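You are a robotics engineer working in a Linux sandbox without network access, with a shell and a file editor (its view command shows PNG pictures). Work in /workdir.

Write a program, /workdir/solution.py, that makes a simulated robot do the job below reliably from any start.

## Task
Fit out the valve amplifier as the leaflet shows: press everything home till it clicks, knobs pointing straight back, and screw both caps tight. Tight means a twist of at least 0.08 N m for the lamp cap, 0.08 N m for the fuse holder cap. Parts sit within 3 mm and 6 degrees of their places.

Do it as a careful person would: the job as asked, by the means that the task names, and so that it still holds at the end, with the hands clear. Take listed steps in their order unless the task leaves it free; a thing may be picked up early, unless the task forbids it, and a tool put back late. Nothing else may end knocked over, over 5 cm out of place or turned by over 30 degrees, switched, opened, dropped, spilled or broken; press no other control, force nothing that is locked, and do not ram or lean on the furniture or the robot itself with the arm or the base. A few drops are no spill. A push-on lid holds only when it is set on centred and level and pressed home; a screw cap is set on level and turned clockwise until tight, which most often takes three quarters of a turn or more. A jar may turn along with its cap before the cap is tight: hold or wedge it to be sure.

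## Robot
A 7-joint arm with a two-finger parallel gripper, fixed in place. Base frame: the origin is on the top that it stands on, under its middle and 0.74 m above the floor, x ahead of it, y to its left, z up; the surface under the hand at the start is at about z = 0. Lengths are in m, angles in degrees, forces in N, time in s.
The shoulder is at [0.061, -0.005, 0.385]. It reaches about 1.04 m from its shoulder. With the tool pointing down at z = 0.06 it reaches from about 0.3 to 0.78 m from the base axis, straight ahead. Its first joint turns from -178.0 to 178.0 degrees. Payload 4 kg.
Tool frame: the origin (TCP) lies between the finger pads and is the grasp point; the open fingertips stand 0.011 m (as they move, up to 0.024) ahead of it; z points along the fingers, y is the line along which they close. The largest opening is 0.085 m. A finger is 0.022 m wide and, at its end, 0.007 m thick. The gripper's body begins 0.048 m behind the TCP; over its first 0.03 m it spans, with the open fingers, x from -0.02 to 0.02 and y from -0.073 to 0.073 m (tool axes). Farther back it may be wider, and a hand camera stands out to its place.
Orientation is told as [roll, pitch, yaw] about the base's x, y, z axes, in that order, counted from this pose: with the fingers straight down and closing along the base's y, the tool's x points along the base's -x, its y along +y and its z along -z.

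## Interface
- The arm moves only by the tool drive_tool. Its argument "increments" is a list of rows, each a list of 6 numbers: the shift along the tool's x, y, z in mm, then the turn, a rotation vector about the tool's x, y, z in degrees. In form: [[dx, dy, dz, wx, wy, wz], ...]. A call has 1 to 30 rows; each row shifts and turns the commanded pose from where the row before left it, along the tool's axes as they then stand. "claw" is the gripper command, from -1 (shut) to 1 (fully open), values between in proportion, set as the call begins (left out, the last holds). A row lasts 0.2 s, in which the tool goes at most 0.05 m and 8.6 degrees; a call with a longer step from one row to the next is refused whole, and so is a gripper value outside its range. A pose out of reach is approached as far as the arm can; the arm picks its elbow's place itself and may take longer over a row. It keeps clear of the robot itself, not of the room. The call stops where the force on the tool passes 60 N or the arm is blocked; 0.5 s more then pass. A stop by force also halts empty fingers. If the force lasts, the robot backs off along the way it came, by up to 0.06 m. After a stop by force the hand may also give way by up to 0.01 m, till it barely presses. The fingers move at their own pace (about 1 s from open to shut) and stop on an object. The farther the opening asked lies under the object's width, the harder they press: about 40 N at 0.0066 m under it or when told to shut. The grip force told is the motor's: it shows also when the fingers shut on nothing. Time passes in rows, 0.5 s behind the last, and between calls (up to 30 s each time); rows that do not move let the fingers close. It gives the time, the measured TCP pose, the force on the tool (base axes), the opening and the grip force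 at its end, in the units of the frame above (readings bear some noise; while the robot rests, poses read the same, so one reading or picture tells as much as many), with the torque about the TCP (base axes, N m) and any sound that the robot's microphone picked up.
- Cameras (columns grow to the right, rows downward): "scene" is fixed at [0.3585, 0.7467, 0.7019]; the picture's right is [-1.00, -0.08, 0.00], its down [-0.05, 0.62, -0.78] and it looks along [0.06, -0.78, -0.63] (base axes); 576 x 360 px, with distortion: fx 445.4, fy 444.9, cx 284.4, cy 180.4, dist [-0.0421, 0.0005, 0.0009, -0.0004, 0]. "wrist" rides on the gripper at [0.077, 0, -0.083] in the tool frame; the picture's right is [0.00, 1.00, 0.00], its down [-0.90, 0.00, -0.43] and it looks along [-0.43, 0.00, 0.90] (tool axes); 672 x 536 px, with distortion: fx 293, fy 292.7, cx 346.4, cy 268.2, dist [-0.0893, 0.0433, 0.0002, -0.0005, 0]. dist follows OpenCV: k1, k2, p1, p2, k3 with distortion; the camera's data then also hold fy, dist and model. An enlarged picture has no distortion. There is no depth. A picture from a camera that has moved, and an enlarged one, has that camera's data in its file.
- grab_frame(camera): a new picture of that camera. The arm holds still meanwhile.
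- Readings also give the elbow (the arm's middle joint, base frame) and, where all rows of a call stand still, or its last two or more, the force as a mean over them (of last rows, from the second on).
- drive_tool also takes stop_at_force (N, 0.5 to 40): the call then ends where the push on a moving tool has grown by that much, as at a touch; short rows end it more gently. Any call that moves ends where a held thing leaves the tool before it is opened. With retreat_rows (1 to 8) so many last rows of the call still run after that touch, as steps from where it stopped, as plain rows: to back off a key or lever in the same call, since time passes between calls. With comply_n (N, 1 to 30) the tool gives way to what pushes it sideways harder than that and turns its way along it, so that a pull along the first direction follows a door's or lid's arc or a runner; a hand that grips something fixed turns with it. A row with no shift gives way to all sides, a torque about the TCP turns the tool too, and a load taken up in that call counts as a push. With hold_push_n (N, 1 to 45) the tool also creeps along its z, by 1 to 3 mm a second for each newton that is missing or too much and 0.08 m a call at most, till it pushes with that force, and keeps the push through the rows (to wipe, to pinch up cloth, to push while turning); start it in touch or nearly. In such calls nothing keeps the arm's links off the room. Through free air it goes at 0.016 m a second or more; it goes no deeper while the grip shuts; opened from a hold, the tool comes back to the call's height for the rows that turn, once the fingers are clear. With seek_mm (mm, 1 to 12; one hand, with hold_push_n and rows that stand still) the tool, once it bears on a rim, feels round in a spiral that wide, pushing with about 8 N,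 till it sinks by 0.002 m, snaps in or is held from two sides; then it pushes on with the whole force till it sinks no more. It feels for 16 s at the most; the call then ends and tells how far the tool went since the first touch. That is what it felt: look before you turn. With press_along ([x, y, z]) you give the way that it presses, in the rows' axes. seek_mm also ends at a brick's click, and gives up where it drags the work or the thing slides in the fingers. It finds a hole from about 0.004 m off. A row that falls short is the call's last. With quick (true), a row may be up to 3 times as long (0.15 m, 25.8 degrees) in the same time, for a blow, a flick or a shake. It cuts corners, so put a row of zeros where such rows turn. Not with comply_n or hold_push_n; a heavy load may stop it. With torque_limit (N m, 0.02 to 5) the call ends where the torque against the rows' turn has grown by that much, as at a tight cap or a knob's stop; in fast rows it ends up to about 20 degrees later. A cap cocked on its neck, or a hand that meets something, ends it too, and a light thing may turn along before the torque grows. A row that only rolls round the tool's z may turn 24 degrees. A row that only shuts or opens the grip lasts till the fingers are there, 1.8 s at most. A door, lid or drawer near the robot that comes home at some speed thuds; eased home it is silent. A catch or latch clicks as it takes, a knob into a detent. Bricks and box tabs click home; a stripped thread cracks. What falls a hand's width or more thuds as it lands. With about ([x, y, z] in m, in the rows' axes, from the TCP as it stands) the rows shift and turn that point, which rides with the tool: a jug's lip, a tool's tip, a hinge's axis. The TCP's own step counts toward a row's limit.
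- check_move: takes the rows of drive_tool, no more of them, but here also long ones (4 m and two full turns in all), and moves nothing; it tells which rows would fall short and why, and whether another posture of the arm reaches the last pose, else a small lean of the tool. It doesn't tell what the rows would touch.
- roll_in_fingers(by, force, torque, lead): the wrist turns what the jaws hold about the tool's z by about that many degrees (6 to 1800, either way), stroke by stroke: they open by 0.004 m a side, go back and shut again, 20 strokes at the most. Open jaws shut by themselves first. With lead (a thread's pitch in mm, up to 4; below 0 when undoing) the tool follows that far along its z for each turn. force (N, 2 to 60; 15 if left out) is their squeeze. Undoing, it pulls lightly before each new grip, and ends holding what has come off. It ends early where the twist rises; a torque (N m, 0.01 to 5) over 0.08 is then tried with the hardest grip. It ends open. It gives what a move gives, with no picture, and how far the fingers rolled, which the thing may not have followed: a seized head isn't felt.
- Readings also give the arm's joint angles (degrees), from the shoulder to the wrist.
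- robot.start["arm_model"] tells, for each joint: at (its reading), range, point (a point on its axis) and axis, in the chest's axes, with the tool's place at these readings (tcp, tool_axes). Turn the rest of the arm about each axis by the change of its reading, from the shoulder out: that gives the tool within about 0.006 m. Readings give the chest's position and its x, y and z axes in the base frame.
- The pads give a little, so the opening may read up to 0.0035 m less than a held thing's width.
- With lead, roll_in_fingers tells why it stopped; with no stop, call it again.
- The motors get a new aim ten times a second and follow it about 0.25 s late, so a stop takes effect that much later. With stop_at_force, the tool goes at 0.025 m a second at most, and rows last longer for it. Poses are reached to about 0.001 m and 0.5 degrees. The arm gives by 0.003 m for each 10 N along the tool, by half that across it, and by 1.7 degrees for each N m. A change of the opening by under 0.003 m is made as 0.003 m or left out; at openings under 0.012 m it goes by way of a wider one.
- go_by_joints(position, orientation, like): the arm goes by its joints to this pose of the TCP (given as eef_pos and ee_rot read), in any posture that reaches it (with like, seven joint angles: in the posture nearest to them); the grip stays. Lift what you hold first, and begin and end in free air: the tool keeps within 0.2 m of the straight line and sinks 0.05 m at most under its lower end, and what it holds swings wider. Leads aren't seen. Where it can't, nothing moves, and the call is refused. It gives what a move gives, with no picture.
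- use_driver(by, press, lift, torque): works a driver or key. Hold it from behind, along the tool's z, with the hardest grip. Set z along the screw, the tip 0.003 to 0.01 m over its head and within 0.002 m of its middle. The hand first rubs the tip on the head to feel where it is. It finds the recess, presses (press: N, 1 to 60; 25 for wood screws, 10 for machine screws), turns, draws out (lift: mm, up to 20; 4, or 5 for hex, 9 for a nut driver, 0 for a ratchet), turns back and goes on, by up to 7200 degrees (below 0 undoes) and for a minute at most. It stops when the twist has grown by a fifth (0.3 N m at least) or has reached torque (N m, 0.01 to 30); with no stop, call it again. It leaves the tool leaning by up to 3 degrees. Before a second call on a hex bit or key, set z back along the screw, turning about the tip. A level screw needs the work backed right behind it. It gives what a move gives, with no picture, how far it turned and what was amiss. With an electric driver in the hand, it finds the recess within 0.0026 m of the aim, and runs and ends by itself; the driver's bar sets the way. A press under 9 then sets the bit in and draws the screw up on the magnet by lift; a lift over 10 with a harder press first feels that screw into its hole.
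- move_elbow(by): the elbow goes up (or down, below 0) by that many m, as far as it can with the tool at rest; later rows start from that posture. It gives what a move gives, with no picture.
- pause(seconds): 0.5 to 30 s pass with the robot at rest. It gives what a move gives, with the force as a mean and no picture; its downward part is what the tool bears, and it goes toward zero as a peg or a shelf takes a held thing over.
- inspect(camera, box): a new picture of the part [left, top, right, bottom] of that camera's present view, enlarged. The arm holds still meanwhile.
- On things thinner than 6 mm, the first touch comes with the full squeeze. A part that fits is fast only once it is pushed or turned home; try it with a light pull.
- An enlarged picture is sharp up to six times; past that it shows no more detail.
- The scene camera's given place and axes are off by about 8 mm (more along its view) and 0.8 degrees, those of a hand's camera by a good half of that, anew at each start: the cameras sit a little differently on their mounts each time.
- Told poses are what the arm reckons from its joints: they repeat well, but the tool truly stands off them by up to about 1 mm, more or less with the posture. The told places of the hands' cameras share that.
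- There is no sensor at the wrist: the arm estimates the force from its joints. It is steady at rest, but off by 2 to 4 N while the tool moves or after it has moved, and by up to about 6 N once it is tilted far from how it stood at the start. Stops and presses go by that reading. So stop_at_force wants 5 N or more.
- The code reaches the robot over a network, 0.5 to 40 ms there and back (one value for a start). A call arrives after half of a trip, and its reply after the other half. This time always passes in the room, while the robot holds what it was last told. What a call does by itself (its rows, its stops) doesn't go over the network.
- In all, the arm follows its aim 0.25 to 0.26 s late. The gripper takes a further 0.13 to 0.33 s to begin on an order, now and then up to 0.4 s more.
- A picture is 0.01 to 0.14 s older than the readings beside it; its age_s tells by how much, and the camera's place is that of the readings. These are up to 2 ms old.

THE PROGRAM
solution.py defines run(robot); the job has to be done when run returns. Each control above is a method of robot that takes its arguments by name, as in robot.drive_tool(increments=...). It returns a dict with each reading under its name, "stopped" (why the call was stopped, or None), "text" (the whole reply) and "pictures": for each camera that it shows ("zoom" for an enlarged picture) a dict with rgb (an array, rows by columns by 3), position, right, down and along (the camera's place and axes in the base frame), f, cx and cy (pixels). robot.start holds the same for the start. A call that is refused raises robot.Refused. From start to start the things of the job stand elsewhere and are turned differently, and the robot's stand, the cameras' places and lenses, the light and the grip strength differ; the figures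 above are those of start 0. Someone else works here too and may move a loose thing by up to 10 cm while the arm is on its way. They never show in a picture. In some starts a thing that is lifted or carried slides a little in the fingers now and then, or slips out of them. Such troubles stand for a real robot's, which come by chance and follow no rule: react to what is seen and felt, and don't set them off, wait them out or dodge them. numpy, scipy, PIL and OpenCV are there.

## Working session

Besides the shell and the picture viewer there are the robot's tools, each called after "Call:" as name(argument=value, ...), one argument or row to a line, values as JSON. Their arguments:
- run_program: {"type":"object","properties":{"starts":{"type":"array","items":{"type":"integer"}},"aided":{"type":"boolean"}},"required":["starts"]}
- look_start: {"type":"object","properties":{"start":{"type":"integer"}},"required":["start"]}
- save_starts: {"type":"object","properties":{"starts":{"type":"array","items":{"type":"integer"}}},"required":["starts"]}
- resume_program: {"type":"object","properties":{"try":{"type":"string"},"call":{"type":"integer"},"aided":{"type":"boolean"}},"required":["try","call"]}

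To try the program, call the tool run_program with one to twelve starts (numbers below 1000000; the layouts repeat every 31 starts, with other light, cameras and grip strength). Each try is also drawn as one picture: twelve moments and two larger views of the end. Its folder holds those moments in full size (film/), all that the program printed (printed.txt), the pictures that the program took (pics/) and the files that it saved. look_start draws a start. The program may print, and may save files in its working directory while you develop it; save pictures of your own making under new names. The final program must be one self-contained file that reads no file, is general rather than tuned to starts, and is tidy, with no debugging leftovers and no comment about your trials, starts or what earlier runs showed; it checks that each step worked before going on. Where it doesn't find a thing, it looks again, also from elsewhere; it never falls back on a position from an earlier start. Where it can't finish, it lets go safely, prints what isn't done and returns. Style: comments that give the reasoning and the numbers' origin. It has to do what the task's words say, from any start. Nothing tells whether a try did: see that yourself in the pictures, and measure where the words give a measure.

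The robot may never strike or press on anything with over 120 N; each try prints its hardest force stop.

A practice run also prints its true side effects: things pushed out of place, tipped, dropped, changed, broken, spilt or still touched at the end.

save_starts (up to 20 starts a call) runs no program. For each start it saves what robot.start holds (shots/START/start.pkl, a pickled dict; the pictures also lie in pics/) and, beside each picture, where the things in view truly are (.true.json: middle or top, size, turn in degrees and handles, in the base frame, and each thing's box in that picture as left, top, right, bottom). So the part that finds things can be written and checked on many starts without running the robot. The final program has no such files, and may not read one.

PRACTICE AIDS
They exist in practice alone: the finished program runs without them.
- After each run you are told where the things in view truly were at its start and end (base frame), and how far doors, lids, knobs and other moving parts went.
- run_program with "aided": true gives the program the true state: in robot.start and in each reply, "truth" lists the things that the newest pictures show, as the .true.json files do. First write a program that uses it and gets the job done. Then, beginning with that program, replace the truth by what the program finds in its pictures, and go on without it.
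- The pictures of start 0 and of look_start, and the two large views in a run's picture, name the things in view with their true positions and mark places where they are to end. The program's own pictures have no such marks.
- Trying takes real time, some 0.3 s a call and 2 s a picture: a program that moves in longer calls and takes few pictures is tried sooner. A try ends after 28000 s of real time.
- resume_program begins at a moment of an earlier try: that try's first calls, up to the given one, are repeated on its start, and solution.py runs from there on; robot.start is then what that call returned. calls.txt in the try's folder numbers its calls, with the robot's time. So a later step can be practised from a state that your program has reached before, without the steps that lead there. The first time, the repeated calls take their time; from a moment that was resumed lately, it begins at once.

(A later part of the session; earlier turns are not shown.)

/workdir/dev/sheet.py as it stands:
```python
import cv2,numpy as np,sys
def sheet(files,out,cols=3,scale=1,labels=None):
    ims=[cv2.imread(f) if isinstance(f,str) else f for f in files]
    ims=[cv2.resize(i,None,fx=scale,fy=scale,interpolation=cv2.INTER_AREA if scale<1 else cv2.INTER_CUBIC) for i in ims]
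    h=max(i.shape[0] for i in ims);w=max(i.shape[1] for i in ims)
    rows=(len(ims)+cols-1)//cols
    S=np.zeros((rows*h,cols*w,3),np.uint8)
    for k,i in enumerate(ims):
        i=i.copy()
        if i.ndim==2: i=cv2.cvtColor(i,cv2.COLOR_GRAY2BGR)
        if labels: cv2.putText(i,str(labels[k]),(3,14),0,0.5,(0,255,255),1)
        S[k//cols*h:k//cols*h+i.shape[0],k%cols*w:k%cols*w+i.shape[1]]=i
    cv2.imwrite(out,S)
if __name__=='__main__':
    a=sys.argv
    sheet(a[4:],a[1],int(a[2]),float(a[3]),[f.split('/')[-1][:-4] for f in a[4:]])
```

```bash
cd /workdir/dev; python3 - <<'E'
from sheet import sheet
d='/workdir/runs/041_start191/pics/'
n=['638_zoom','653_zoom','654_wrist','665_zoom','685_zoom','689_zoom','693_zoom','699_zoom','703_zoom','706_zoom','710_zoom','713_zoom']
sheet([d+x+'.png' for x in n],'/workdir/view/a.png',4,0.55,n)
E
cat /workdir/src/35_parts.py
```

```text
def contour(profile, spacing):
    """Points along a turned shape's profile, with their normals: radius, height, outward, upward."""
    corners, points = np.array(profile, float), []
    for a, b in zip(corners, corners[1:]):
        count = int(np.ceil(norm(b - a) / spacing))
        points += [(*(a + (b - a) * (k + 0.5) / count), *(unit(b - a)[::-1] * [1, -1])) for k in range(count)]
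    return np.array(points)


def creases(profile, spacing):
    """Points and tangents of a profile's blunt corners, and the normals of the faces on either side."""
    corners, rings = np.array(profile, float), [np.zeros((4, 0, 3))]
    for a, b, c in zip(corners, corners[1:], corners[2:]):
        if 0.5 < unit(b - a) @ unit(c - b) < 0.99:
            points, tangents = ring(0, 0, b[1], b[0], spacing)
            rings.append([points, tangents, *(rise * np.cross(tangents, UP) - run * UP
                                              for run, rise in (unit(b - a), unit(c - b)))])
    return np.concatenate(rings, 1)


@dataclass(eq=False)
class Kind:
    """A kind of part. All are turned shapes; a part's frame has its origin at the foot (the end
    that goes in) and z toward the top. A knob's x is its pointer."""
    name: str
    profile: list  # (radius, height) from the foot to the top
    rims: list     # (radius, height) of the circles that show as edges
    bands: list    # (tint, from height, to height)
    hole: tuple = None  # the rim that alone tells the ends apart, where the other end is plain black
    core: list = ()     # the profile of what is opaque, if the rest is glass
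    firm: float = np.inf  # the radius beyond which it gives way to the fingers and to the bench

    def __post_init__(self):
        self.radii, self.heights = np.array(self.profile, float).T
        self.length, self.radius = self.heights[-1], self.radii.max()
        self.spacing = self.radius / 5
        self.rim_edges = joined([ring(0, 0, z, r, self.spacing) for r, z in self.rims])
        outlines = [profile for profile in (self.profile, self.core) if profile]
        flanks = np.vstack([contour(profile, self.spacing) for profile in outlines])
        self.flanks = np.unique(flanks[(flanks[:, 2] > 0.3) & (flanks[:, 0] > 0)], axis=0)
        self.creases = np.concatenate([creases(profile, self.spacing) for profile in outlines], 1)
        skin = []  # points and normals all over the surface, and the band that each is in
        for r, z, outward, upward in contour([(0, 0), *self.profile, (0, self.length)], self.spacing):
            points = ring(0, 0, z, r, self.spacing)[0]
            band = next((k for k, (_, low, high) in enumerate(self.bands) if low <= z <= high), -1)
            skin.append((points, unit(points * [1, 1, 0]) * outward + UP * upward,
                         np.full((len(points), 1), band)))
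        self.skin = joined(skin)
        levels = np.unique(np.r_[self.heights, np.arange(0, self.length, 7)])
        self.hull = np.vstack([ring(0, 0, z, self.radius_at(z - 1e-6, z + 1e-6), 7)[0] for z in levels])
        self.balls = clustered(np.c_[self.hull, np.zeros(len(self.hull))])

    def radius_at(self, *heights):
        return np.max([np.interp(z, self.heights, self.radii, 0, 0) for z in heights], 0)

    def firm_radius_at(self, heights):
        return np.minimum(self.radius_at(heights), self.firm)

    def solids(self, pose):
        """Cylinders that enclose the part, one from each step of the profile to the next."""
        steps = [0, *self.heights[1:][np.diff(self.heights) == 0], self.length]
        return [Rod(pose, 0, 0, self.radius_at(*np.linspace(low + 0.1, high - 0.1, 9)), low, high)
                for low, high in zip(steps, steps[1:])]

    def shape(self, pose=Pose()):
        return Turned(pose, self.radii, self.heights)

    def opaque(self, pose):
        return Turned(pose, *np.array(self.core or self.profile, float).T)

    def edges(self, eye):
        """Points and tangents of the rims, and of the outline as an eye there sees it."""
        points, tangents, below, above = self.creases
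        on_outline = dot(below, eye - points) * dot(above, eye - points) < 0
        r, z, outward, upward = self.flanks.T
        facing = (r - upward / outward * (eye[2] / MM - z)) / max(norm(eye[:2]) / MM, 1e-3)
        r, z, outward, upward, facing = (a[np.abs(facing) < 0.9, None]
                                         for a in (r, z, outward, upward, facing))
        sides = [heading(bearing(eye) + way * np.degrees(np.arccos(facing[:, 0]))) for way in (1, -1)]
        return joined([self.rim_edges, (points[on_outline], tangents[on_outline])]
                      + [((r * side + z * UP) * MM, outward * UP - upward * side) for side in sides])


def large_valve(name, top, tint):
    """These differ only in length and in the tint of the base. In the glass are a dark anode between
    two mica discs, and a silvered dome."""
    base = [(9.8, 0), (9.8, 11), (16, 11), (16, 32)]
    return Kind(name, base + [(14.2, 32), (14.2, top - 9), (10, top - 3), (2, top)],
                [(16, 11.5), (16, 31.5), (12.6, 38.3), (12.6, top - 17.8)],
                [(tint, 11, 32), (GREY, 36, top)],
                core=base + [(0, 32), (0, 38), (7.2, 38), (7.2, top - 18), (0, top - 18), (0, top - 13.3),
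                             (13.1, top - 13.3), (13.1, top - 9.3), (9.3, top - 3.8), (1, top - 1)])


KNOB = Kind("knob", [(12.2, 0), (12.2, 2.5), (10.3, 2.5), (10.1, 18)],
            [(12.2, 1.2), (10, 18)], [(BLACK, 0, 18)], firm=10.3)
FUSE = Kind("fuse", [(3.15, 0), (3.15, 32)],
            [(3.15, 0), (3.15, 6), (3.15, 26), (3.15, 32)], [(GREY, 0, 32)])
BULB = Kind("bulb",
            [(3.45, 0), (4.55, 1.2), (4.55, 14.7), (5.25, 17), (5.25, 23.1), (3.9, 26.2), (1.1, 27.6)],
            [(3.45, 0), (4.55, 1.2), (4.55, 14.7)], [(BRASS, 1.2, 14.2), (GREY, 15.2, 27.6)])
FUSE_CAP = Kind("fuse cap", [(10.4, 0), (10.4, 20.4)],
                [(10.4, 0), (7.3, 0), (10.2, 20.4)], [(BLACK, 0, 20.4)], hole=(7.3, 0))
LAMP_CAP = Kind("lamp cap", [(11.3, 0), (11.3, 22), (10.2, 22), (10, 24.5), (7.2, 28), (2, 30)],
                [(11.3, 0), (8.3, 0), (10.8, 22)], [(GREY, 0, 21), (RED, 22.5, 30)])
PREAMP = Kind("preamp valve", [(6.4, 0), (6.4, 7), (10.3, 7), (10.3, 47), (7.3, 52.3), (1.5, 55)],
              [(9.1, 14.2), (9.1, 36.5), (9.4, 41)], [(GREY, 12, 55)],
              core=[(0, 12), (8.5, 12), (8.5, 14), (5.2, 14), (5.2, 36), (0, 36), (0, 41), (9.4, 41),
                    (9.4, 46.3), (6.9, 51.6), (1, 54)])
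SHIELD = Kind("shield", [(14.4, 0), (14.4, 62)],
              [(14.4, 0), (14.4, 62), (6, 62)], [(GREY, 0, 62)], hole=(6, 62))
POWER, RECTIFIER = large_valve("power valve", 81, BLACK), large_valve("rectifier", 91, RUST)


@dataclass(eq=False)
class Seat:
    """A place for a part on a fixture. The heights are those of the part's foot."""
    kind: Kind
    fixture: Fixture
    at: tuple
    mouth: float  # where it begins to go in or on
    snug: float   # where it stops going by itself
    home: float   # where it ends up


# The job, in the leaflet's order. The heights were felt out with the parts in the hand.
SEATS = ([Seat(KNOB, CHASSIS, at, 65, 56.3, 55) for at in SHAFTS]
         + [Seat(FUSE, CHASSIS, FUSE_HOLDER, 76, 52, 52), Seat(BULB, CHASSIS, LAMP_HOLDER, 66, 53.3, 52),
            Seat(FUSE_CAP, CHASSIS, FUSE_HOLDER, 84, 71, 68.7),
            Seat(LAMP_CAP, CHASSIS, LAMP_HOLDER, 78, 61.1, 58.8)]
         + [Seat(PREAMP, CHASSIS, at, 70, 59, 53) for at in PREAMP_SOCKETS]
         + [Seat(SHIELD, CHASSIS, at, 108, 62, 52.3) for at in PREAMP_SOCKETS]
         + [Seat(kind, CHASSIS, at, 64.4, 61.9, 53.3)
            for kind, at in zip((POWER, POWER, RECTIFIER), BIG_SOCKETS)])
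CAPS, SLIM = (FUSE_CAP, LAMP_CAP), (FUSE, BULB)

# Where the parts are kept, unless they have toppled.
STORES = ([Seat(KNOB, TRAY, at, 8, 8, 8)
           for at in ((-68, 18), (-6, 18), (56, 18), (-56, -25), (6, -25), (68, -25))]
          + [Seat(FUSE, TRAY, FUSE_HOLE, 18, 8, 8), Seat(BULB, TRAY, BULB_HOLE, 18, 8, 8),
             Seat(FUSE_CAP, TRAY, (-22, -70), 8, 8, 8), Seat(LAMP_CAP, TRAY, (-70, -70), 8, 8, 8)]
          + [Seat(SHIELD, TRAY, (x, 68), 8, 8, 8) for x in (-65, 0, 65)]
          + [Seat(PREAMP, RACK, at, 20, 13, 13) for at in SMALL_HOLES]
          + [Seat(kind, RACK, at, 20, 9, 9) for kind, at in zip((POWER, POWER, RECTIFIER), LARGE_HOLES)])


@dataclass(eq=False)
class Part:
    kind: Kind
    pose: Pose
    seat: Seat = None      # on the chassis, once it has been put there
    clicked: bool = False
    turned: float = 0.0    # how far a cap has been screwed on

    @property
    def middle(self):
        return self.pose.place([0, 0, self.kind.length / 2 * MM])

    @property
    def top(self):
        return self.pose.place([0, 0, self.kind.length * MM])

    @property
    def lying(self):
        return abs(self.pose.axis[2]) < 0.7

    @property
    def upright(self):
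        return self.pose.axis[2] >= 0.7
```

View /workdir/view/a.png

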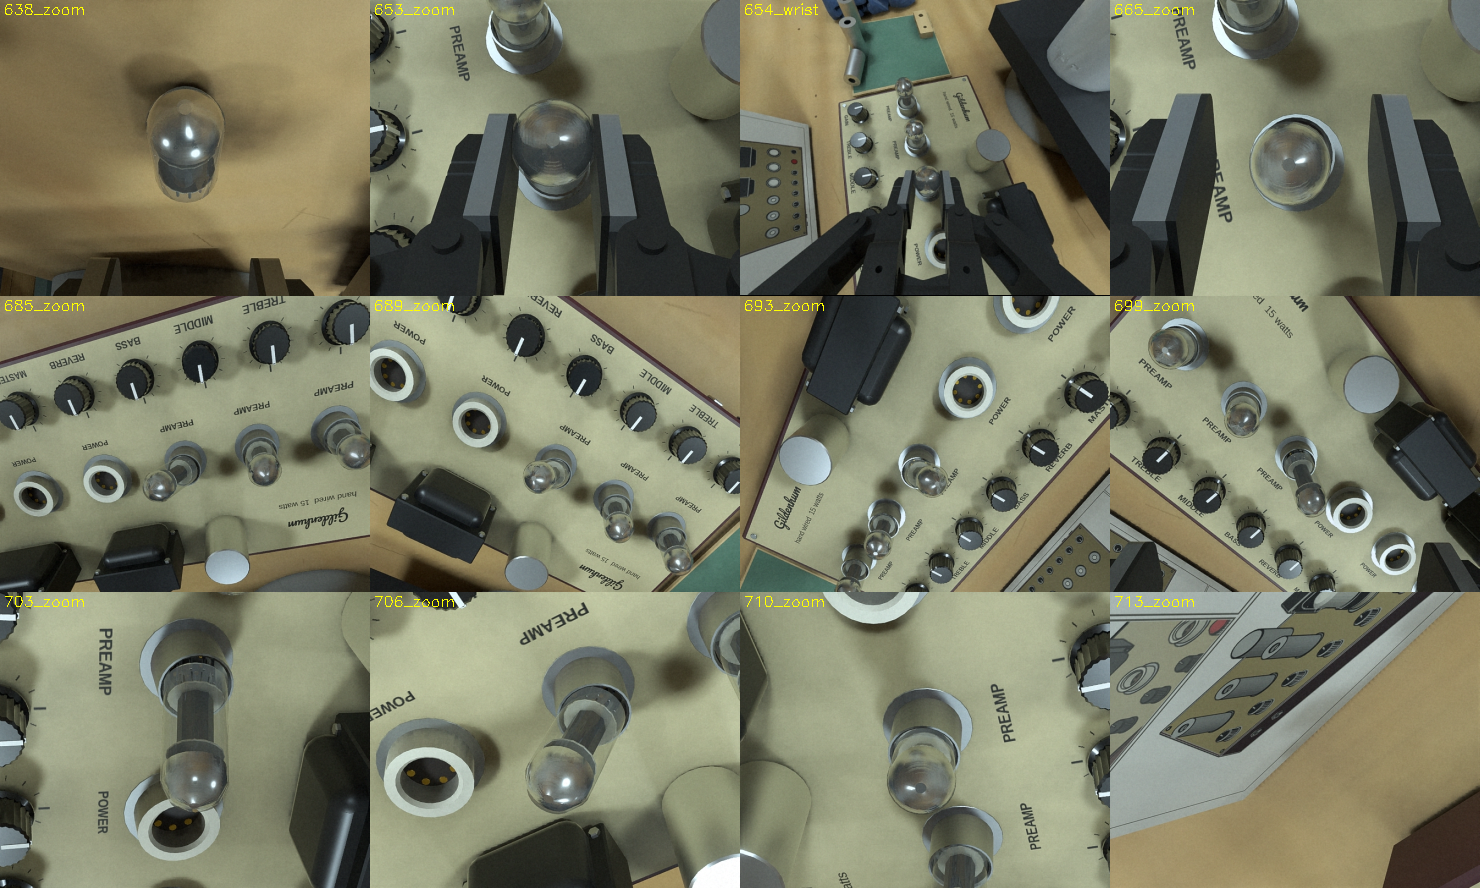

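```bash
cd /workdir; cat src/57_finding.py
```

```text
# --------------------------------------------------------------------------------------
# Finding parts
# --------------------------------------------------------------------------------------

UPSIDE_DOWN = about(Y, 180.0)


def end_for_end(kind, pose):
    return pose @ Pose([0, 0, kind.length * MM], UPSIDE_DOWN)


def part_edges(kind, others):
    """The `edges` function of fit_edges for a part. What known things hide is worked out once.
    A picture in which the cloth hides most of the part is of no use."""
    in_view = {}

    def edges(picture, pose):
        if picture not in in_view:
            points, tangents = kind.edges(pose.local(picture.pose.pos))
            shown = in_sight([kind.opaque(pose)] + others, pose.place(points), picture.pose.pos)
            in_view[picture] = points[shown], tangents[shown]
        points, tangents = in_view[picture]
        bare = ~picture.veiled(pose.place(points))
        bare &= bare.sum() > 0.4 * len(bare)
        return points[bare], tangents[bare]
    return edges


def tint_share(pictures, kind, pose, others):
    """How far the faces that the pictures show have the kind's colours (0 to 1). Shiny faces
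    mirror the bench where they are seen at a slant, so those count for little."""
    points, normals, bands = (column[::5] for column in kind.skin)
    points, normals, bands = pose.place(points), normals @ pose.rot.T, bands[:, 0]
    found, total = np.zeros((2, len(kind.bands)))
    for picture in pictures:
        px, facing = picture.project(points), dot(normals, unit(picture.pose.pos - points))
        use = np.flatnonzero((facing > 0.2) & (bands >= 0) & picture.shows(px) & ~picture.veiled(points))
        if len(use):
            use = use[in_sight([kind.shape(pose)] + others, points[use], picture.pose.pos)]
            tints = sample(picture.tints, px[use]) / 255
            for band, (tint, _, _) in enumerate(kind.bands):
                weight = facing[use] ** 3 * (bands[use] == band)
                found[band] += weight @ tints[:, tint]
                total[band] += weight.sum()
    weight = np.sqrt(total)
    return float(np.sqrt(found / np.maximum(total, 1e-9)) @ weight / max(weight.sum(), 1e-9)) ** 2


@dataclass
class Sighting:
    part: Part
    edges: float  # the share of its edges that the pictures show
    tints: float  # the share of its faces that have the right colour

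    @property
    def score(self):
        return self.edges * self.tints

    @property
    def certainty(self):
        """Edges count for more than colours, since a shield may mirror its colour away."""
        return self.edges * max(self.tints, 0) ** 0.25

    def proves(self, seat):
        """Whether a part is where it was expected. Fits to empty sockets reach about 0.35. The mouth of
        the fuse holder is much like a fuse's end and reaches 0.45, against 0.7 with a fuse in it."""
        return self.certainty > (0.58 if seat and seat.kind is FUSE else 0.42)


def fit_part(pictures, kind, pose, others, shift=2.0, rise=0.3, lean=0.5, swing=5.0):
    """Fits a part to pictures, from a pose whose place is known to about `shift` and `rise` (mm)
    and whose slope and yaw are known to about `lean` and `swing`."""
    part = Part(kind, pose)
    across = unit(np.cross(UP, pose.axis)) if part.lying else X
    axes = np.array([across * lean, UP * swing if part.lying else Y * lean])

    def moved(x):
        return pose.turned(turn(x[3:] @ axes), part.middle).shifted(x[:3] * MM)

    x, support = fit_edges(pictures, lambda x, picture: (moved(x), picture.pose), part_edges(kind, others),
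                           [shift, shift, rise, 1, 1], (3 * shift, 1, 0.6, 0.6), search=True)
    return Sighting(Part(kind, moved(x)), support, tint_share(pictures, kind, moved(x), others))


def fit_either_way(pictures, kind, pose, bench, others, thorough=False):
    """Fits a part from a rough pose, with either end as its top. If thorough, one that lies is also
    tried slid along its axis, where a fit is most easily caught, and propped up on something (mm)."""
    fits, starts = [], [(0, 0), (-4, 0), (4, 0), (0, 5), (0, 11)]
    for (slide, lift), way in itertools.product(starts if thorough and Part(kind, pose).lying else starts[:1],
                                                (pose, end_for_end(kind, pose))):
        way = way.shifted((slide * pose.axis + lift * UP) * MM)
        rough = fit_part(pictures, kind, way, [],
                         shift=2.5, rise=1 + lift / 5, lean=3 + lift / 2, swing=8).part
        if rough.lying:
            way = rough.pose if lift else bench.lay_down(kind, rough.middle, bearing(rough.pose.axis))
            fits.append(fit_part(pictures, kind, way, others, shift=1, rise=0.7, lean=3, swing=3))
            fits[-1].edges -= 0.03 * bool(lift)  # the plainer account wins a tie
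        else:
            fits.append(fit_part(pictures, kind, way, others))
    return max(fits, key=lambda fit: fit.score)


def hole_shown(pictures, kind, pose, others):
    """Above 0 if the end that should have the hole looks so, below 0 if it is plain and dark."""
    radius, height = kind.hole
    rim, tangents = ring(0, 0, height, radius, kind.spacing / 2)
    face = pose.place(ring(0, 0, height, (radius + kind.radius) / 2, kind.spacing / 2)[0])
    outward, evidence = pose.axis * (1 if height else -1), 0.0
    for picture in pictures:
        facing, px = unit(picture.pose.pos - face.mean(0)) @ outward, picture.project(face)
        shown = in_sight(others, face, picture.pose.pos) & picture.shows(px)
        if facing > 0.2 and shown.mean() > 0.4:
            dark = picture.calibration.darkness(sample(picture.rgb, px[shown])).mean()
            support = fit_edges([picture], lambda x, picture: (pose.shifted(x * MM), picture.pose),
                                lambda *_: (rim, tangents), [1, 1, 1], (3, 0.6, 0.6), search=True)[1]
            evidence += facing * shown.mean() * (0.3 - dark * (1 - support))
    return evidence


def fit_held(picture, load, grip_height, others):
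    """Fits a part to a picture of it in the hand. Between the pads it can only slide, mostly
    along its axis, and swivel about the line along which they close. Its radius shows to about
    0.12 mm, which leaves the camera's distance that much in doubt."""
    pose = picture.tool @ load.pose
    closing, pivot = picture.tool.rot[:, 1], pose.place([0, 0, grip_height])
    axes = np.array([pose.axis, np.cross(closing, pose.axis), closing])
    doubt = (Part(load.kind, pose).middle - picture.pose.pos) * 0.12 / load.kind.radius

    def state(x, picture):
        return (pose.turned(turn(x[3] * closing), pivot).shifted(x[:3] @ axes * MM),
                picture.pose.shifted(x[4] * doubt))

    x, support = fit_edges([picture], state, part_edges(load.kind, others), [3, 1, 0.25, 3, 1],
                           (8, 0.8, 0.5, 0.4), search=True)
    pose = state(x, picture)[0]
    return Sighting(Part(load.kind, pose), support, tint_share([picture], load.kind, pose, others))


def along_pointer(picture, pose):
    """A knob's pose turned so that x lies along its white line; None if none is seen.
    The line runs up the side and across the top. On the top it shows its own direction, whatever
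    the error in the knob's place. But the top may be lost in glare when the line faces the camera."""
    light, eye = picture.tone().mean(-1), unit(pose.local(picture.pose.pos))

    def contrast(lines, across):
        """How much lighter it is just inside both long sides of lines 1.6 mm wide than outside."""
        points = lines[:, None] + np.array([-1.05, -0.55, 0.55, 1.05])[:, None, None] * across[:, None, None]
        seen = sample(light, picture.project(pose.place(points * MM)))
        return np.sqrt(np.maximum(seen[:, [1, 2]] - seen[:, [0, 3]], 0)).mean(-1).prod(-1)

    def on_top(angles, asides):
        across = heading(angles + 90)
        starts = asides[:, None] * across + UP * (KNOB.length + 0.3)
        outward = np.arange(2.5, 8.3, 0.25)[:, None] * heading(angles)[:, None]
        return contrast(starts[:, None] + outward, across)

    angles, upward = bearing(eye) + np.arange(-25, 25, 0.2), np.outer(np.arange(5, 16, 0.5), UP)
    scores = contrast(10.5 * heading(angles)[:, None] + upward, heading(angles + 90))
    # Highlights on the flutes score up to 2.1, the line 2.6 or more.
    if scores.max() < 2.3 or abs(angles[scores.argmax()] - bearing(eye)) > 15 or eye[2] > 0.85:
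        angles, asides = grid(np.arange(0, 360, 3), np.arange(-1.2, 1.3, 0.15))
        rough = angles[on_top(angles, asides).argmax()]
        angles, asides = grid(rough + np.arange(-12, 12.1, 0.3), np.arange(-1.6, 1.61, 0.04))
        scores = on_top(angles, asides)
        if scores.max() < 0.35 or eye[2] < 0.3:
            return None
    return pose @ Pose(rot=about(UP, angles[scores > 0.9 * scores.max()].mean()))


def sharpest(pictures, point):
    """The pictures that show a point, the most detailed first."""
    return sorted((p for p in pictures if p.shows(p.project(point))), key=lambda p: p.pixel_size(point))


class TintMap:
    """The tints over a plan of the bench, as the mean of all pictures in which nothing known is
    in the way. A thing shows sharply only in the layer at its own height."""
    STEP = 6 * MM

    def __init__(self, pictures, plan, bench):
        self.pictures, self.plan, self.bench = pictures, plan, bench
        self.ground = bench.ground(np.dstack([plan.xy, 0 * plan.xy[..., 0]]))
        # A fixture's body hides only what is lower. All else that is known is left out altogether.
        bodies = bench.slabs()[1:]
        known = [solid.corners() for solid in bench.things() if isinstance(solid, Rod)]
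        known += [leaflet_solid(bench.leaflet, 2).corners()] if bench.leaflet else []
        self.covers = []  # for each pixel, the height below which it shows nothing of use
        for picture in pictures:
            cover = np.full(picture.open.shape, -1, np.float32)
            for box in sorted(bodies, key=lambda box: box.top):
                cover[picture.covered([box.corners()], 0) > 0] = box.top
            cover[picture.covered(known + [ROBOT_STAND[0].corners()], MM) > 0] = 1
            self.covers.append(cover)
        self.layer = functools.cache(self.layer)

    def layer(self, level):
        """Tints (0 to 1) this many steps above the ground, and how many pictures show each cell."""
        points = np.dstack([self.plan.xy, self.ground + level * self.STEP])
        total, views = 0, 0
        for picture, cover in zip(self.pictures, self.covers):
            px = picture.project(points)
            seen = picture.shows(px) & (sample(cover, px) < points[..., 2] + MM)
            total, views = total + sample(picture.tints, px) * (seen / 255)[..., None], views + seen
        return (total / np.maximum(views, min(1.5, len(self.pictures)))[..., None]).astype(np.float32), views

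    def foreign(self, level, breadth):
        """Cells of the bare bench where all pictures show something unknown, at least so broad.
        Deep shade on wood looks like rust."""
        tints, views = self.layer(level)
        cells = ((tints[..., WOOD] + tints[..., RUST] < 0.2) & (views > 1)
                 & (self.ground < self.bench.level + MM))
        disc = cv2.getStructuringElement(cv2.MORPH_ELLIPSE, (int(breadth / self.plan.cell) | 1,) * 2)
        return cv2.morphologyEx(cells.astype(np.uint8), cv2.MORPH_OPEN, disc)

    def bare(self):
        """The squares in which nothing but the bench top is seen."""
        wood = (self.layer(0)[0][..., WOOD] > 0.6) & (self.ground < self.bench.level + MM)
        squares, hits = np.unique(np.round(self.plan.xy[wood] / SQUARE), axis=0, return_counts=True)
        return set(map(tuple, squares[hits > 0.85 * (SQUARE / self.plan.cell) ** 2]))

    def mean_at(self, points, weights, tint):
        """For each cell, the weighted mean of a tint at these offsets from it."""
        half = int(np.abs(points[:, :2]).max() / self.plan.cell) + 1
        column, row = np.round(points[:, :2] / self.plan.cell).astype(int).T + half
        levels, mean = np.round(points[:, 2] / self.STEP).astype(int), 0
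        for level in np.unique(levels):
            kernel = np.zeros((2 * half + 1,) * 2, np.float32)
            np.add.at(kernel, (row, column), weights * (levels == level) / weights.sum())
            mean = mean + cv2.filter2D(self.layer(level)[0][..., tint], -1, kernel,
                                       borderType=cv2.BORDER_CONSTANT)
        return mean

    def match(self, kind, pose):
        """For each cell, how much it looks like the part in this pose: the right tints on the
        faces that look up, and no grey in a ring around them."""
        points, facing, bands = pose.place(kind.skin[0]), kind.skin[1] @ pose.rot[2], kind.skin[2][:, 0]
        uppermost = points[:, 2] > Part(kind, pose).middle[2]
        shares = [self.mean_at(points[use], facing[use] ** 2, tint)
                  for band, (tint, _, _) in enumerate(kind.bands)
                  if (use := (bands == band) & (facing > 0.5) & uppermost).any()]
        if not shares:
            return np.zeros_like(self.ground)
        rim = np.abs(facing) < 0.3
        around = (points + 4 * MM * kind.skin[1] @ pose.rot.T)[rim & uppermost | rim & Part(kind, pose).lying]
        grey_around = self.mean_at(around, np.ones(len(around)), GREY)
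        return np.prod(np.abs(shares), 0) ** (1 / len(shares)) - 0.7 * grey_around

    def candidates(self, kind, most):
        """Rough poses at the likeliest places for a part: lying, upright or upside down."""
        lying = [Pose([0, 0, kind.radius * MM], about(UP, yaw) @ about(Y, 90.0))
                 @ Pose([0, 0, -kind.length / 2 * MM]) for yaw in np.arange(0, 360, 12.0)]
        found, cluttered = [], cv2.dilate(self.foreign(1, 0.04), np.ones((7, 7)))
        for poses, count in ((lying, most), ([Pose(), end_for_end(kind, Pose())], most // 2)):
            scores = np.array([self.match(kind, pose) for pose in poses])
            best = scores.max(0) * (1 - 0.4 * cluttered)  # plugs in the cable case look like valves
            low = self.ground < self.bench.level + 0.06  # nothing gets onto a transformer
            cells = self.plan.peaks(low * scores.max(0) - 0.12, kind.radius * MM, 4 * count)
            for cell in sorted(cells, key=lambda cell: -best[cell])[:count]:
                pose = poses[scores[:, cell[0], cell[1]].argmax()]
                found.append((pose.shifted([*self.plan.xy[cell], self.ground[cell]]), best[cell]))
        return found

    def sightings(self, kind, most=5):
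        """The candidates for a part after fitting them either way round, best first."""
        others, found = self.bench.things(), []
        for pose, match in self.candidates(kind, most):
            pictures = sharpest(self.pictures, Part(kind, pose).middle)[:6]
            found.append(fit_either_way(pictures, kind, pose, self.bench, others))
            found[-1].tints *= match
        return sorted(found, key=lambda s: -s.score)


class Clutter:
    """A solid for whatever else lies about: the space that looks foreign from all sides, in three
    layers. That covers the cable case. The cloth is a heap besides, which the hand can throw over:
    in stereo it rises from 40 mm at its hem to 130 mm, at about 45 degrees."""
    LAYERS = ((1, 12 * MM), (3, 26 * MM), (5, 45 * MM))  # TintMap level, and top
    HEM, PEAK = 58 * MM, 140 * MM  # the heap's height 12 mm inside the hem, and its greatest
    BEYOND = np.array([0, 0, 0, 0.2])  # how far each layer, and the heap, may go on past the plan

    def __init__(self, tint_map):
        self.plan, self.level, layers = tint_map.plan, tint_map.bench.level, []
        for level, _ in self.LAYERS:
            layers.append(tint_map.foreign(level, 9 * MM) * (layers[-1] if layers else 1))
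        patches = cv2.connectedComponents(layers[-1])[1]
        cloth = np.bincount(patches.ravel(), tint_map.layer(3)[0][..., CLOTH].ravel() - 0.4) > 0
        heap = np.zeros_like(layers[-1])
        if cloth[1:].any():  # folds hide parts of it, hence the hull; the layers tell its hem better
            cv2.fillConvexPoly(heap, cv2.convexHull(cv2.findNonZero(layers[-1] * cloth[patches])), 1)
            heap = cv2.erode(cv2.dilate(heap, np.ones((9, 9))), np.ones((21, 21)))
        layers.append(heap)
        aside = [cv2.distanceTransform(1 - cells, cv2.DIST_L2, 5)
                 - cv2.distanceTransform(cells, cv2.DIST_L2, 5) for cells in layers]
        self.aside = np.minimum(np.dstack(aside) * np.float32(self.plan.cell), 0.3)

    def distance(self, points):
        index = self.plan.index(points)
        inside = np.clip(index, 0, self.plan.count - 1)
        beyond = norm(index - inside)[..., None] * self.plan.cell - self.BEYOND
        asides = np.maximum(sample(self.aside, inside), np.where(beyond > 0, beyond, -1))
        *layers, hem = np.moveaxis(asides, -1, 0)
        height = points[..., 2] - self.level
        heap = np.maximum(outside(hem, height - self.PEAK), (hem + height - self.HEM) / np.sqrt(2))
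        return functools.reduce(np.minimum, [outside(aside, height - top)
                                             for aside, (_, top) in zip(layers, self.LAYERS)], heap)
```

```bash
cd /workdir; cat src/55_bench.py; sed -n 1,140p src/40_vision.py; awk '$2>740 && $2<900' runs/041_start191/calls.txt | awk '{printf "%s:%s:%s ", $1,$2,substr($4,1,3)} END{print ""}'
```

```text
# --------------------------------------------------------------------------------------
# What is known of the bench
# --------------------------------------------------------------------------------------

# The robot's own foot plate, its column, and the post on the plate.
ROBOT_STAND = [Box(Pose(), (-90, -133, 0), (123, 215, 103)), Rod(Pose(), 60, 0, 62, 0, 460),
               Rod(Pose(), -30, 170, 45, 0, 900)]
SQUARE = 0.03


class Bench:
    def __init__(self):
        self.level = 0.0  # height of the bench top
        self.poses = {}   # of the fixtures found so far
        self.leaflet = None  # its pose, once found
        self.parts = []   # all known parts, but for one in the hand
        self.clutter = []  # solids for whatever else lies about
        self.bare = set()  # the squares of a grid of side SQUARE where the bare bench top was seen

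    def row(self):
        """The chassis's frame, turned about if need be so that y points away from the robot."""
        chassis = self.poses[CHASSIS]
        facing = chassis.local(SHOULDER)[1] < 0
        return chassis if facing else chassis @ HALF_TURN

    def leaflet_room(self):
        """The space in which the leaflet may stand, for all that is known so far."""
        if self.leaflet:
            return leaflet_solid(self.leaflet, 8)
        if CHASSIS in self.poses:
            return Box(self.row() @ Pose([0, 0.11, 0]) @ LEAFLET_FACE, (-370, 0, 0), (370, 150, 320))
        return self.all_below(280)

    def part_solids(self, *without):
        return [solid for part in self.parts if part not in without for solid in part.kind.solids(part.pose)]

    def things(self, *without):
        """The solids of the fixtures and of the parts."""
        return ([solid for fixture, pose in self.poses.items() for solid in fixture.solids(pose)]
                + self.part_solids(*without))

    def solids(self, *without):
        return [self.all_below(0), self.leaflet_room()] + ROBOT_STAND + self.things(*without)

    def slabs(self):
        """The solids whose level tops things can rest on."""
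        boxes = [box for fixture, pose in self.poses.items() for box in fixture.slabs(pose)]
        return [self.all_below(0)] + boxes

    def all_below(self, height):
        return Box(Pose([0, 0, self.level]), (-2000, -2000, -500), (2000, 2000, height))

    def ground(self, points):
        """The height of the face that something would rest on at these places."""
        height = np.full(np.shape(points)[:-1], self.level)
        for box in self.slabs():
            over = (np.abs(box.pose.local(points)) <= box.half)[..., :2].all(-1)
            height = np.where(over, np.maximum(height, box.top), height)
        return height

    def lay_down(self, kind, middle, yaw):
        """The pose in which a part comes to rest on its side, its top toward `yaw`: of all slopes,
        the one that brings its middle lowest. That also covers one that hangs over an edge."""
        heights = np.arange(0.01, kind.length, 0.5)
        along, slopes = (heights - kind.length / 2) * MM, np.arange(-25, 25.1, 0.5)
        line, radii = middle + np.outer(along, heading(yaw)), kind.firm_radius_at(heights) * MM
        below = self.ground(line)
        needed = below + radii
        for share in (-0.7, -0.35, 0.35, 0.7):  # its flank may rest on a low step, though not on a wall
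            step = self.ground(line + np.outer(share * radii, heading(yaw + 90)))
            on_step = np.maximum(needed, step + radii * np.sqrt(1 - share ** 2))
            needed = np.where(step < below + radii, on_step, needed)
        lift = (needed - np.outer(np.tan(np.radians(slopes)), along)).max(1) + 2e-6 * np.abs(slopes)
        rot = about(UP, yaw) @ about(Y, 90 - slopes[lift.argmin()])
        return Pose([*middle[:2], lift.min()], rot) @ Pose([0, 0, -kind.length / 2 * MM])

    def place(self, seat, height):
        """The pose of a part in a seat, its foot at this height (mm) and its x to the back."""
        return self.poses[seat.fixture] @ level_pose(*np.array([*seat.at, height]) * MM, 90.0)

    def loose(self, kind):
        return [part for part in self.parts if part.kind is kind and not part.seat]

    def occupant(self, seat):
        return next((part for part in self.parts if part.seat is seat), None)

    def vacant(self, seat):
        point = self.place(seat, seat.mouth + 3).pos
        return all(part.kind.shape(part.pose).distance(point) > seat.kind.radius * MM for part in self.parts)

    def move(self, fixture, pose):
        """Notes a fixture's newly measured pose. What is on it has gone along with it."""
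        if fixture in self.poses:
            old = self.poses[fixture]
            for part in self.parts:
                if (np.abs(old.local(part.middle)[:2]) < np.array(fixture.size) / 2 * MM).all():
                    part.pose = pose @ old.inverse() @ part.pose
        self.poses[fixture] = pose


# --------------------------------------------------------------------------------------
# Finding and fitting edges
# --------------------------------------------------------------------------------------

def edge_normals(picture, points, tangents, pose=None):
    """Pixel places of edge points, and the unit normals of the edges there."""
    px = picture.project(points, pose)
    along = unit(picture.project(points + 0.1 * MM * tangents, pose) - px)
    return px, along[..., ::-1] * [1, -1]


def edge_strength(picture, px, normals):
    """How steeply the picture changes across the normals, less what it changes along the edges."""
    xx, xy, yy = np.moveaxis(sample(picture.tensor, px), -1, 0)
    nx, ny = np.moveaxis(normals, -1, 0)
    across = xx * nx * nx + 2 * xy * nx * ny + yy * ny * ny
    return np.sqrt(np.maximum(0, 3 * across - 2 * (xx + yy)))


class EdgeScan:
    """The edges that a picture shows within `reach` (mm) of a model's, along their normals."""

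    def __init__(self, picture, state, x, edges, spread, reach):
        pose, camera = state(x, picture)
        points, tangents = edges(picture, pose)
        px, normals = edge_normals(picture, pose.place(points), tangents @ pose.rot.T, camera)
        seen = picture.shows(px)
        self.count = seen.sum()
        if self.count < 4:
            return
        points, px, normals = points[seen], px[seen], normals[seen]
        self.per_mm = MM / np.median(picture.pixel_size(pose.place(points)))
        self.reach = max(reach * self.per_mm, 1.5)
        offsets = np.arange(-np.ceil(self.reach + 1), np.ceil(self.reach + 1) + 0.1, 0.5)
        strength = edge_strength(picture, px[:, None] + offsets[:, None] * normals[:, None],
                                 normals[:, None])
        before, here, after = strength[:, :-2], strength[:, 1:-1], strength[:, 2:]
        self.peaks = np.where((here > before) & (here >= after), here, 0)
        self.offsets = offsets[1:-1] + np.clip(
            0.25 * (after - before) / np.maximum(2 * here - before - after, 1e-9), -0.5, 0.5)
        self.weights = self.peaks ** 2 / (self.peaks ** 2 + (3 * picture.grain) ** 2)
        # Pixels that each point moves along its normal when a parameter changes by its spread.
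        nudged = [state(x + step, picture) for step in np.diag(spread * 1e-3)]
        self.slopes = 1e3 * np.transpose([dot(picture.project(p.place(points), c) - px, normals)
                                          for p, c in nudged])

    def nearest(self):
        """For each point, the offset (pixels) of the best edge near it, and its weight (0 to 1)."""
        best = (np.sqrt(self.peaks) * np.exp(-(self.offsets / self.reach) ** 2)).argmax(1)
        return self.offsets[np.arange(self.count), best], self.weights[np.arange(self.count), best]

    def agreement(self, steps, within):
        """For each step of the parameters, the weight of the points that land near an edge;
        `within` is a share of the reach."""
        width = max(within * self.reach, 0.8) * 2
        columns = np.arange(self.weights.shape[1])
        near = np.minimum(self.weights[::2] @ np.exp(-((columns - columns[:, None]) / width) ** 2), 1)
        index = np.clip(2 * self.slopes[::2] @ steps.T + columns.mean() + 0.5, 0, columns[-1])
        return np.take_along_axis(near, index.astype(int), 1).sum(0)


def best_step(scans, size):
    """The step (in spreads) that lays most points on edges, by random trials that close in on the
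    best ones. Unlike least squares it is not caught by streaks and flutes near the true edges."""
    random, steps = np.random.default_rng(0), np.zeros((1, size))
    for scatter, within in ((1, 0.14), (0.35, 0.09), (0.15, 0.06), (0.07, 0.045)):
        steps = np.resize(steps, (1500, size)) + scatter * random.normal(size=(1500, size))
        score = sum(scan.agreement(steps, within) for scan in scans)
        steps = steps[np.argsort(-score * np.exp(-0.01 * dot(steps, steps)))[:30]]
    return steps[0]


def fit_edges(pictures, state, edges, spread, reaches, search=False):
    """Fits a model's edges to pictures, by weighted least squares with ever smaller reach.

    state(x, picture) gives the model's pose and the camera's for parameters x, which start at
    0 and are expected to stay within `spread`. edges(picture, pose) gives the points and
    tangents in sight, in the model's frame. `reaches` are the distances in mm that an edge may
    be off, round by round; with `search` the first round tries the whole spread.
    Returns x and the share of points that lie on an edge.
    """
    spread = np.asarray(spread, float)
    x, support = np.zeros(len(spread)), 0.0
    for number, reach in enumerate(reaches):
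        scans = [EdgeScan(picture, state, x, edges, spread, reach) for picture in pictures]
        scans = [scan for scan in scans if scan.count >= 4]
        if not scans:
            return x, 0.0
        if search and number == 0:
            x = spread * best_step(scans, len(x))
            continue
        rows, gaps, weights, hits = [], [], [], []
        for scan in scans:
            offsets, weight = scan.nearest()
            # Neighbouring points share their errors, so each counts as good to 2/3 of the reach.
            rows.append(scan.slopes / (scan.reach / 1.5))
            gaps.append(offsets / (scan.reach / 1.5))
            weights.append(weight)
            hits.append(weight * (np.abs(offsets) < max(0.4 * scan.per_mm, 1.0)))
        rows, gaps, weights = np.vstack(rows), np.concatenate(gaps), np.concatenate(weights)
        step = np.zeros(len(x))
        for _ in range(4):
            trusted = rows.T * (weights / (1 + (2 * (gaps - rows @ step)) ** 2))
            step = np.linalg.solve(trusted @ rows + np.eye(len(x)), trusted @ gaps - x / spread)
        x, support = x + step * spread, float(np.concatenate(hits).mean())
    return x, support


class Plan:
    """A level grid over part of the bench, onto which pictures are laid as if seen from above."""

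    def __init__(self, middle, half, cell):
        self.middle, self.cell, self.low = middle, cell, middle[:2] - half
        self.count = int(round(2 * half / cell))
        steps = np.arange(self.count) * cell
        self.xy = self.low + np.stack(np.meshgrid(steps, steps), -1)

    def index(self, points):
        """Column and row (as fractions) of points."""
        return (np.asarray(points)[..., :2] - self.low) / self.cell

    def lay(self, picture, z):
        """The picture's tones on the level plane at this height, and where it shows that plane."""
        px = picture.project(np.dstack([self.xy, np.full(self.xy.shape[:2], z)]))
        blur = 0.4 * self.cell / max(picture.pixel_size(np.r_[self.xy.mean((0, 1)), z]), 1e-5)
        tone = cv2.GaussianBlur(picture.tone(), (0, 0), np.clip(blur, 0.1, 3))
        return sample(tone, px), picture.shows(px)

    def edge_field(self, pictures, z):
        """Mean edge direction of the pictures on a plane, as a vector of twice the angle (so an
        edge's sign does not count). Its length nears 1 for any clear edge, whatever the contrast."""
        total, views = 0, 0
        for picture in pictures:
            tone, seen = self.lay(picture, z)
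            seen = cv2.erode(seen.astype(np.uint8), np.ones((5, 5)))
            dx, dy = (cv2.Sobel(tone, -1, *order, scale=1 / 8) for order in ((1, 0), (0, 1)))
            xx, xy, yy = dot(dx, dx), dot(dx, dy), dot(dy, dy)
            total = total + np.dstack([xx - yy, 2 * xy]) * (seen / (xx + yy + 0.25 ** 2))[..., None]
            views = views + seen
        return (total / np.maximum(views, min(len(pictures), 1.5))[..., None]).astype(np.float32)
458:740.7:dri 459:744.2:dri 460:745.3:dri 461:748.8:dri 462:749.7:dri 463:750.6:dri 464:751.9:dri 465:755.4:dri 466:756.5:dri 467:760.0:dri 468:760.9:dri 469:761.8:dri 470:762.7:dri 471:764.0:dri 472:767.5:dri 473:768.6:dri 474:772.1:dri 475:773.6:dri 476:777.1:dri 477:778.2:dri 478:781.7:dri 479:783.2:dri 480:786.7:dri 481:787.8:dri 482:791.3:dri 483:792.2:dri 484:793.1:dri 485:794.4:dri 486:797.9:dri 487:799.0:dri 488:802.5:dri 489:803.8:dri 490:807.4:dri 491:808.6:dri 492:812.1:dri 493:813.1:dri 494:814.0:dri 495:815.3:dri 496:818.8:dri 497:819.9:dri 498:823.4:dri 499:824.3:dri 500:825.6:dri 501:827.3:dri 502:828.4:dri 503:830.1:dri 504:831.4:dri 505:833.3:dri 506:834.4:dri 507:836.3:dri 508:837.2:dri 509:838.5:dri 510:840.6:dri 511:841.7:dri 512:843.8:dri 513:844.7:dri 514:846.0:dri 515:849.1:dri 516:851.3:dri 517:852.9:dri 518:852.9:ins 519:854.5:dri 520:856.4:dri 521:857.1:dri 522:857.1:ins 523:859.4:dri 524:860.3:dri 525:861.2:dri 526:862.5:dri 527:863.8:dri 528:867.4:dri 529:868.1:dri 530:868.1:ins 531:868.2:gra 532:869.1:dri 533:870.0:dri 534:871.5:dri 535:872.8:dri 536:874.1:dri 537:875.2:dri 538:876.4:dri 539:878.1:dri 540:878.9:dri 541:882.7:dri 542:883.6:dri 543:883.6:ins 544:886.0:dri 545:886.9:dri 546:887.8:dri 547:889.1:dri 548:890.6:dri 549:894.6:dri 550:895.5:dri 551:895.5:ins 552:895.6:gra 553:896.5:dri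 554:897.4:dri 555:899.1:dri 
```

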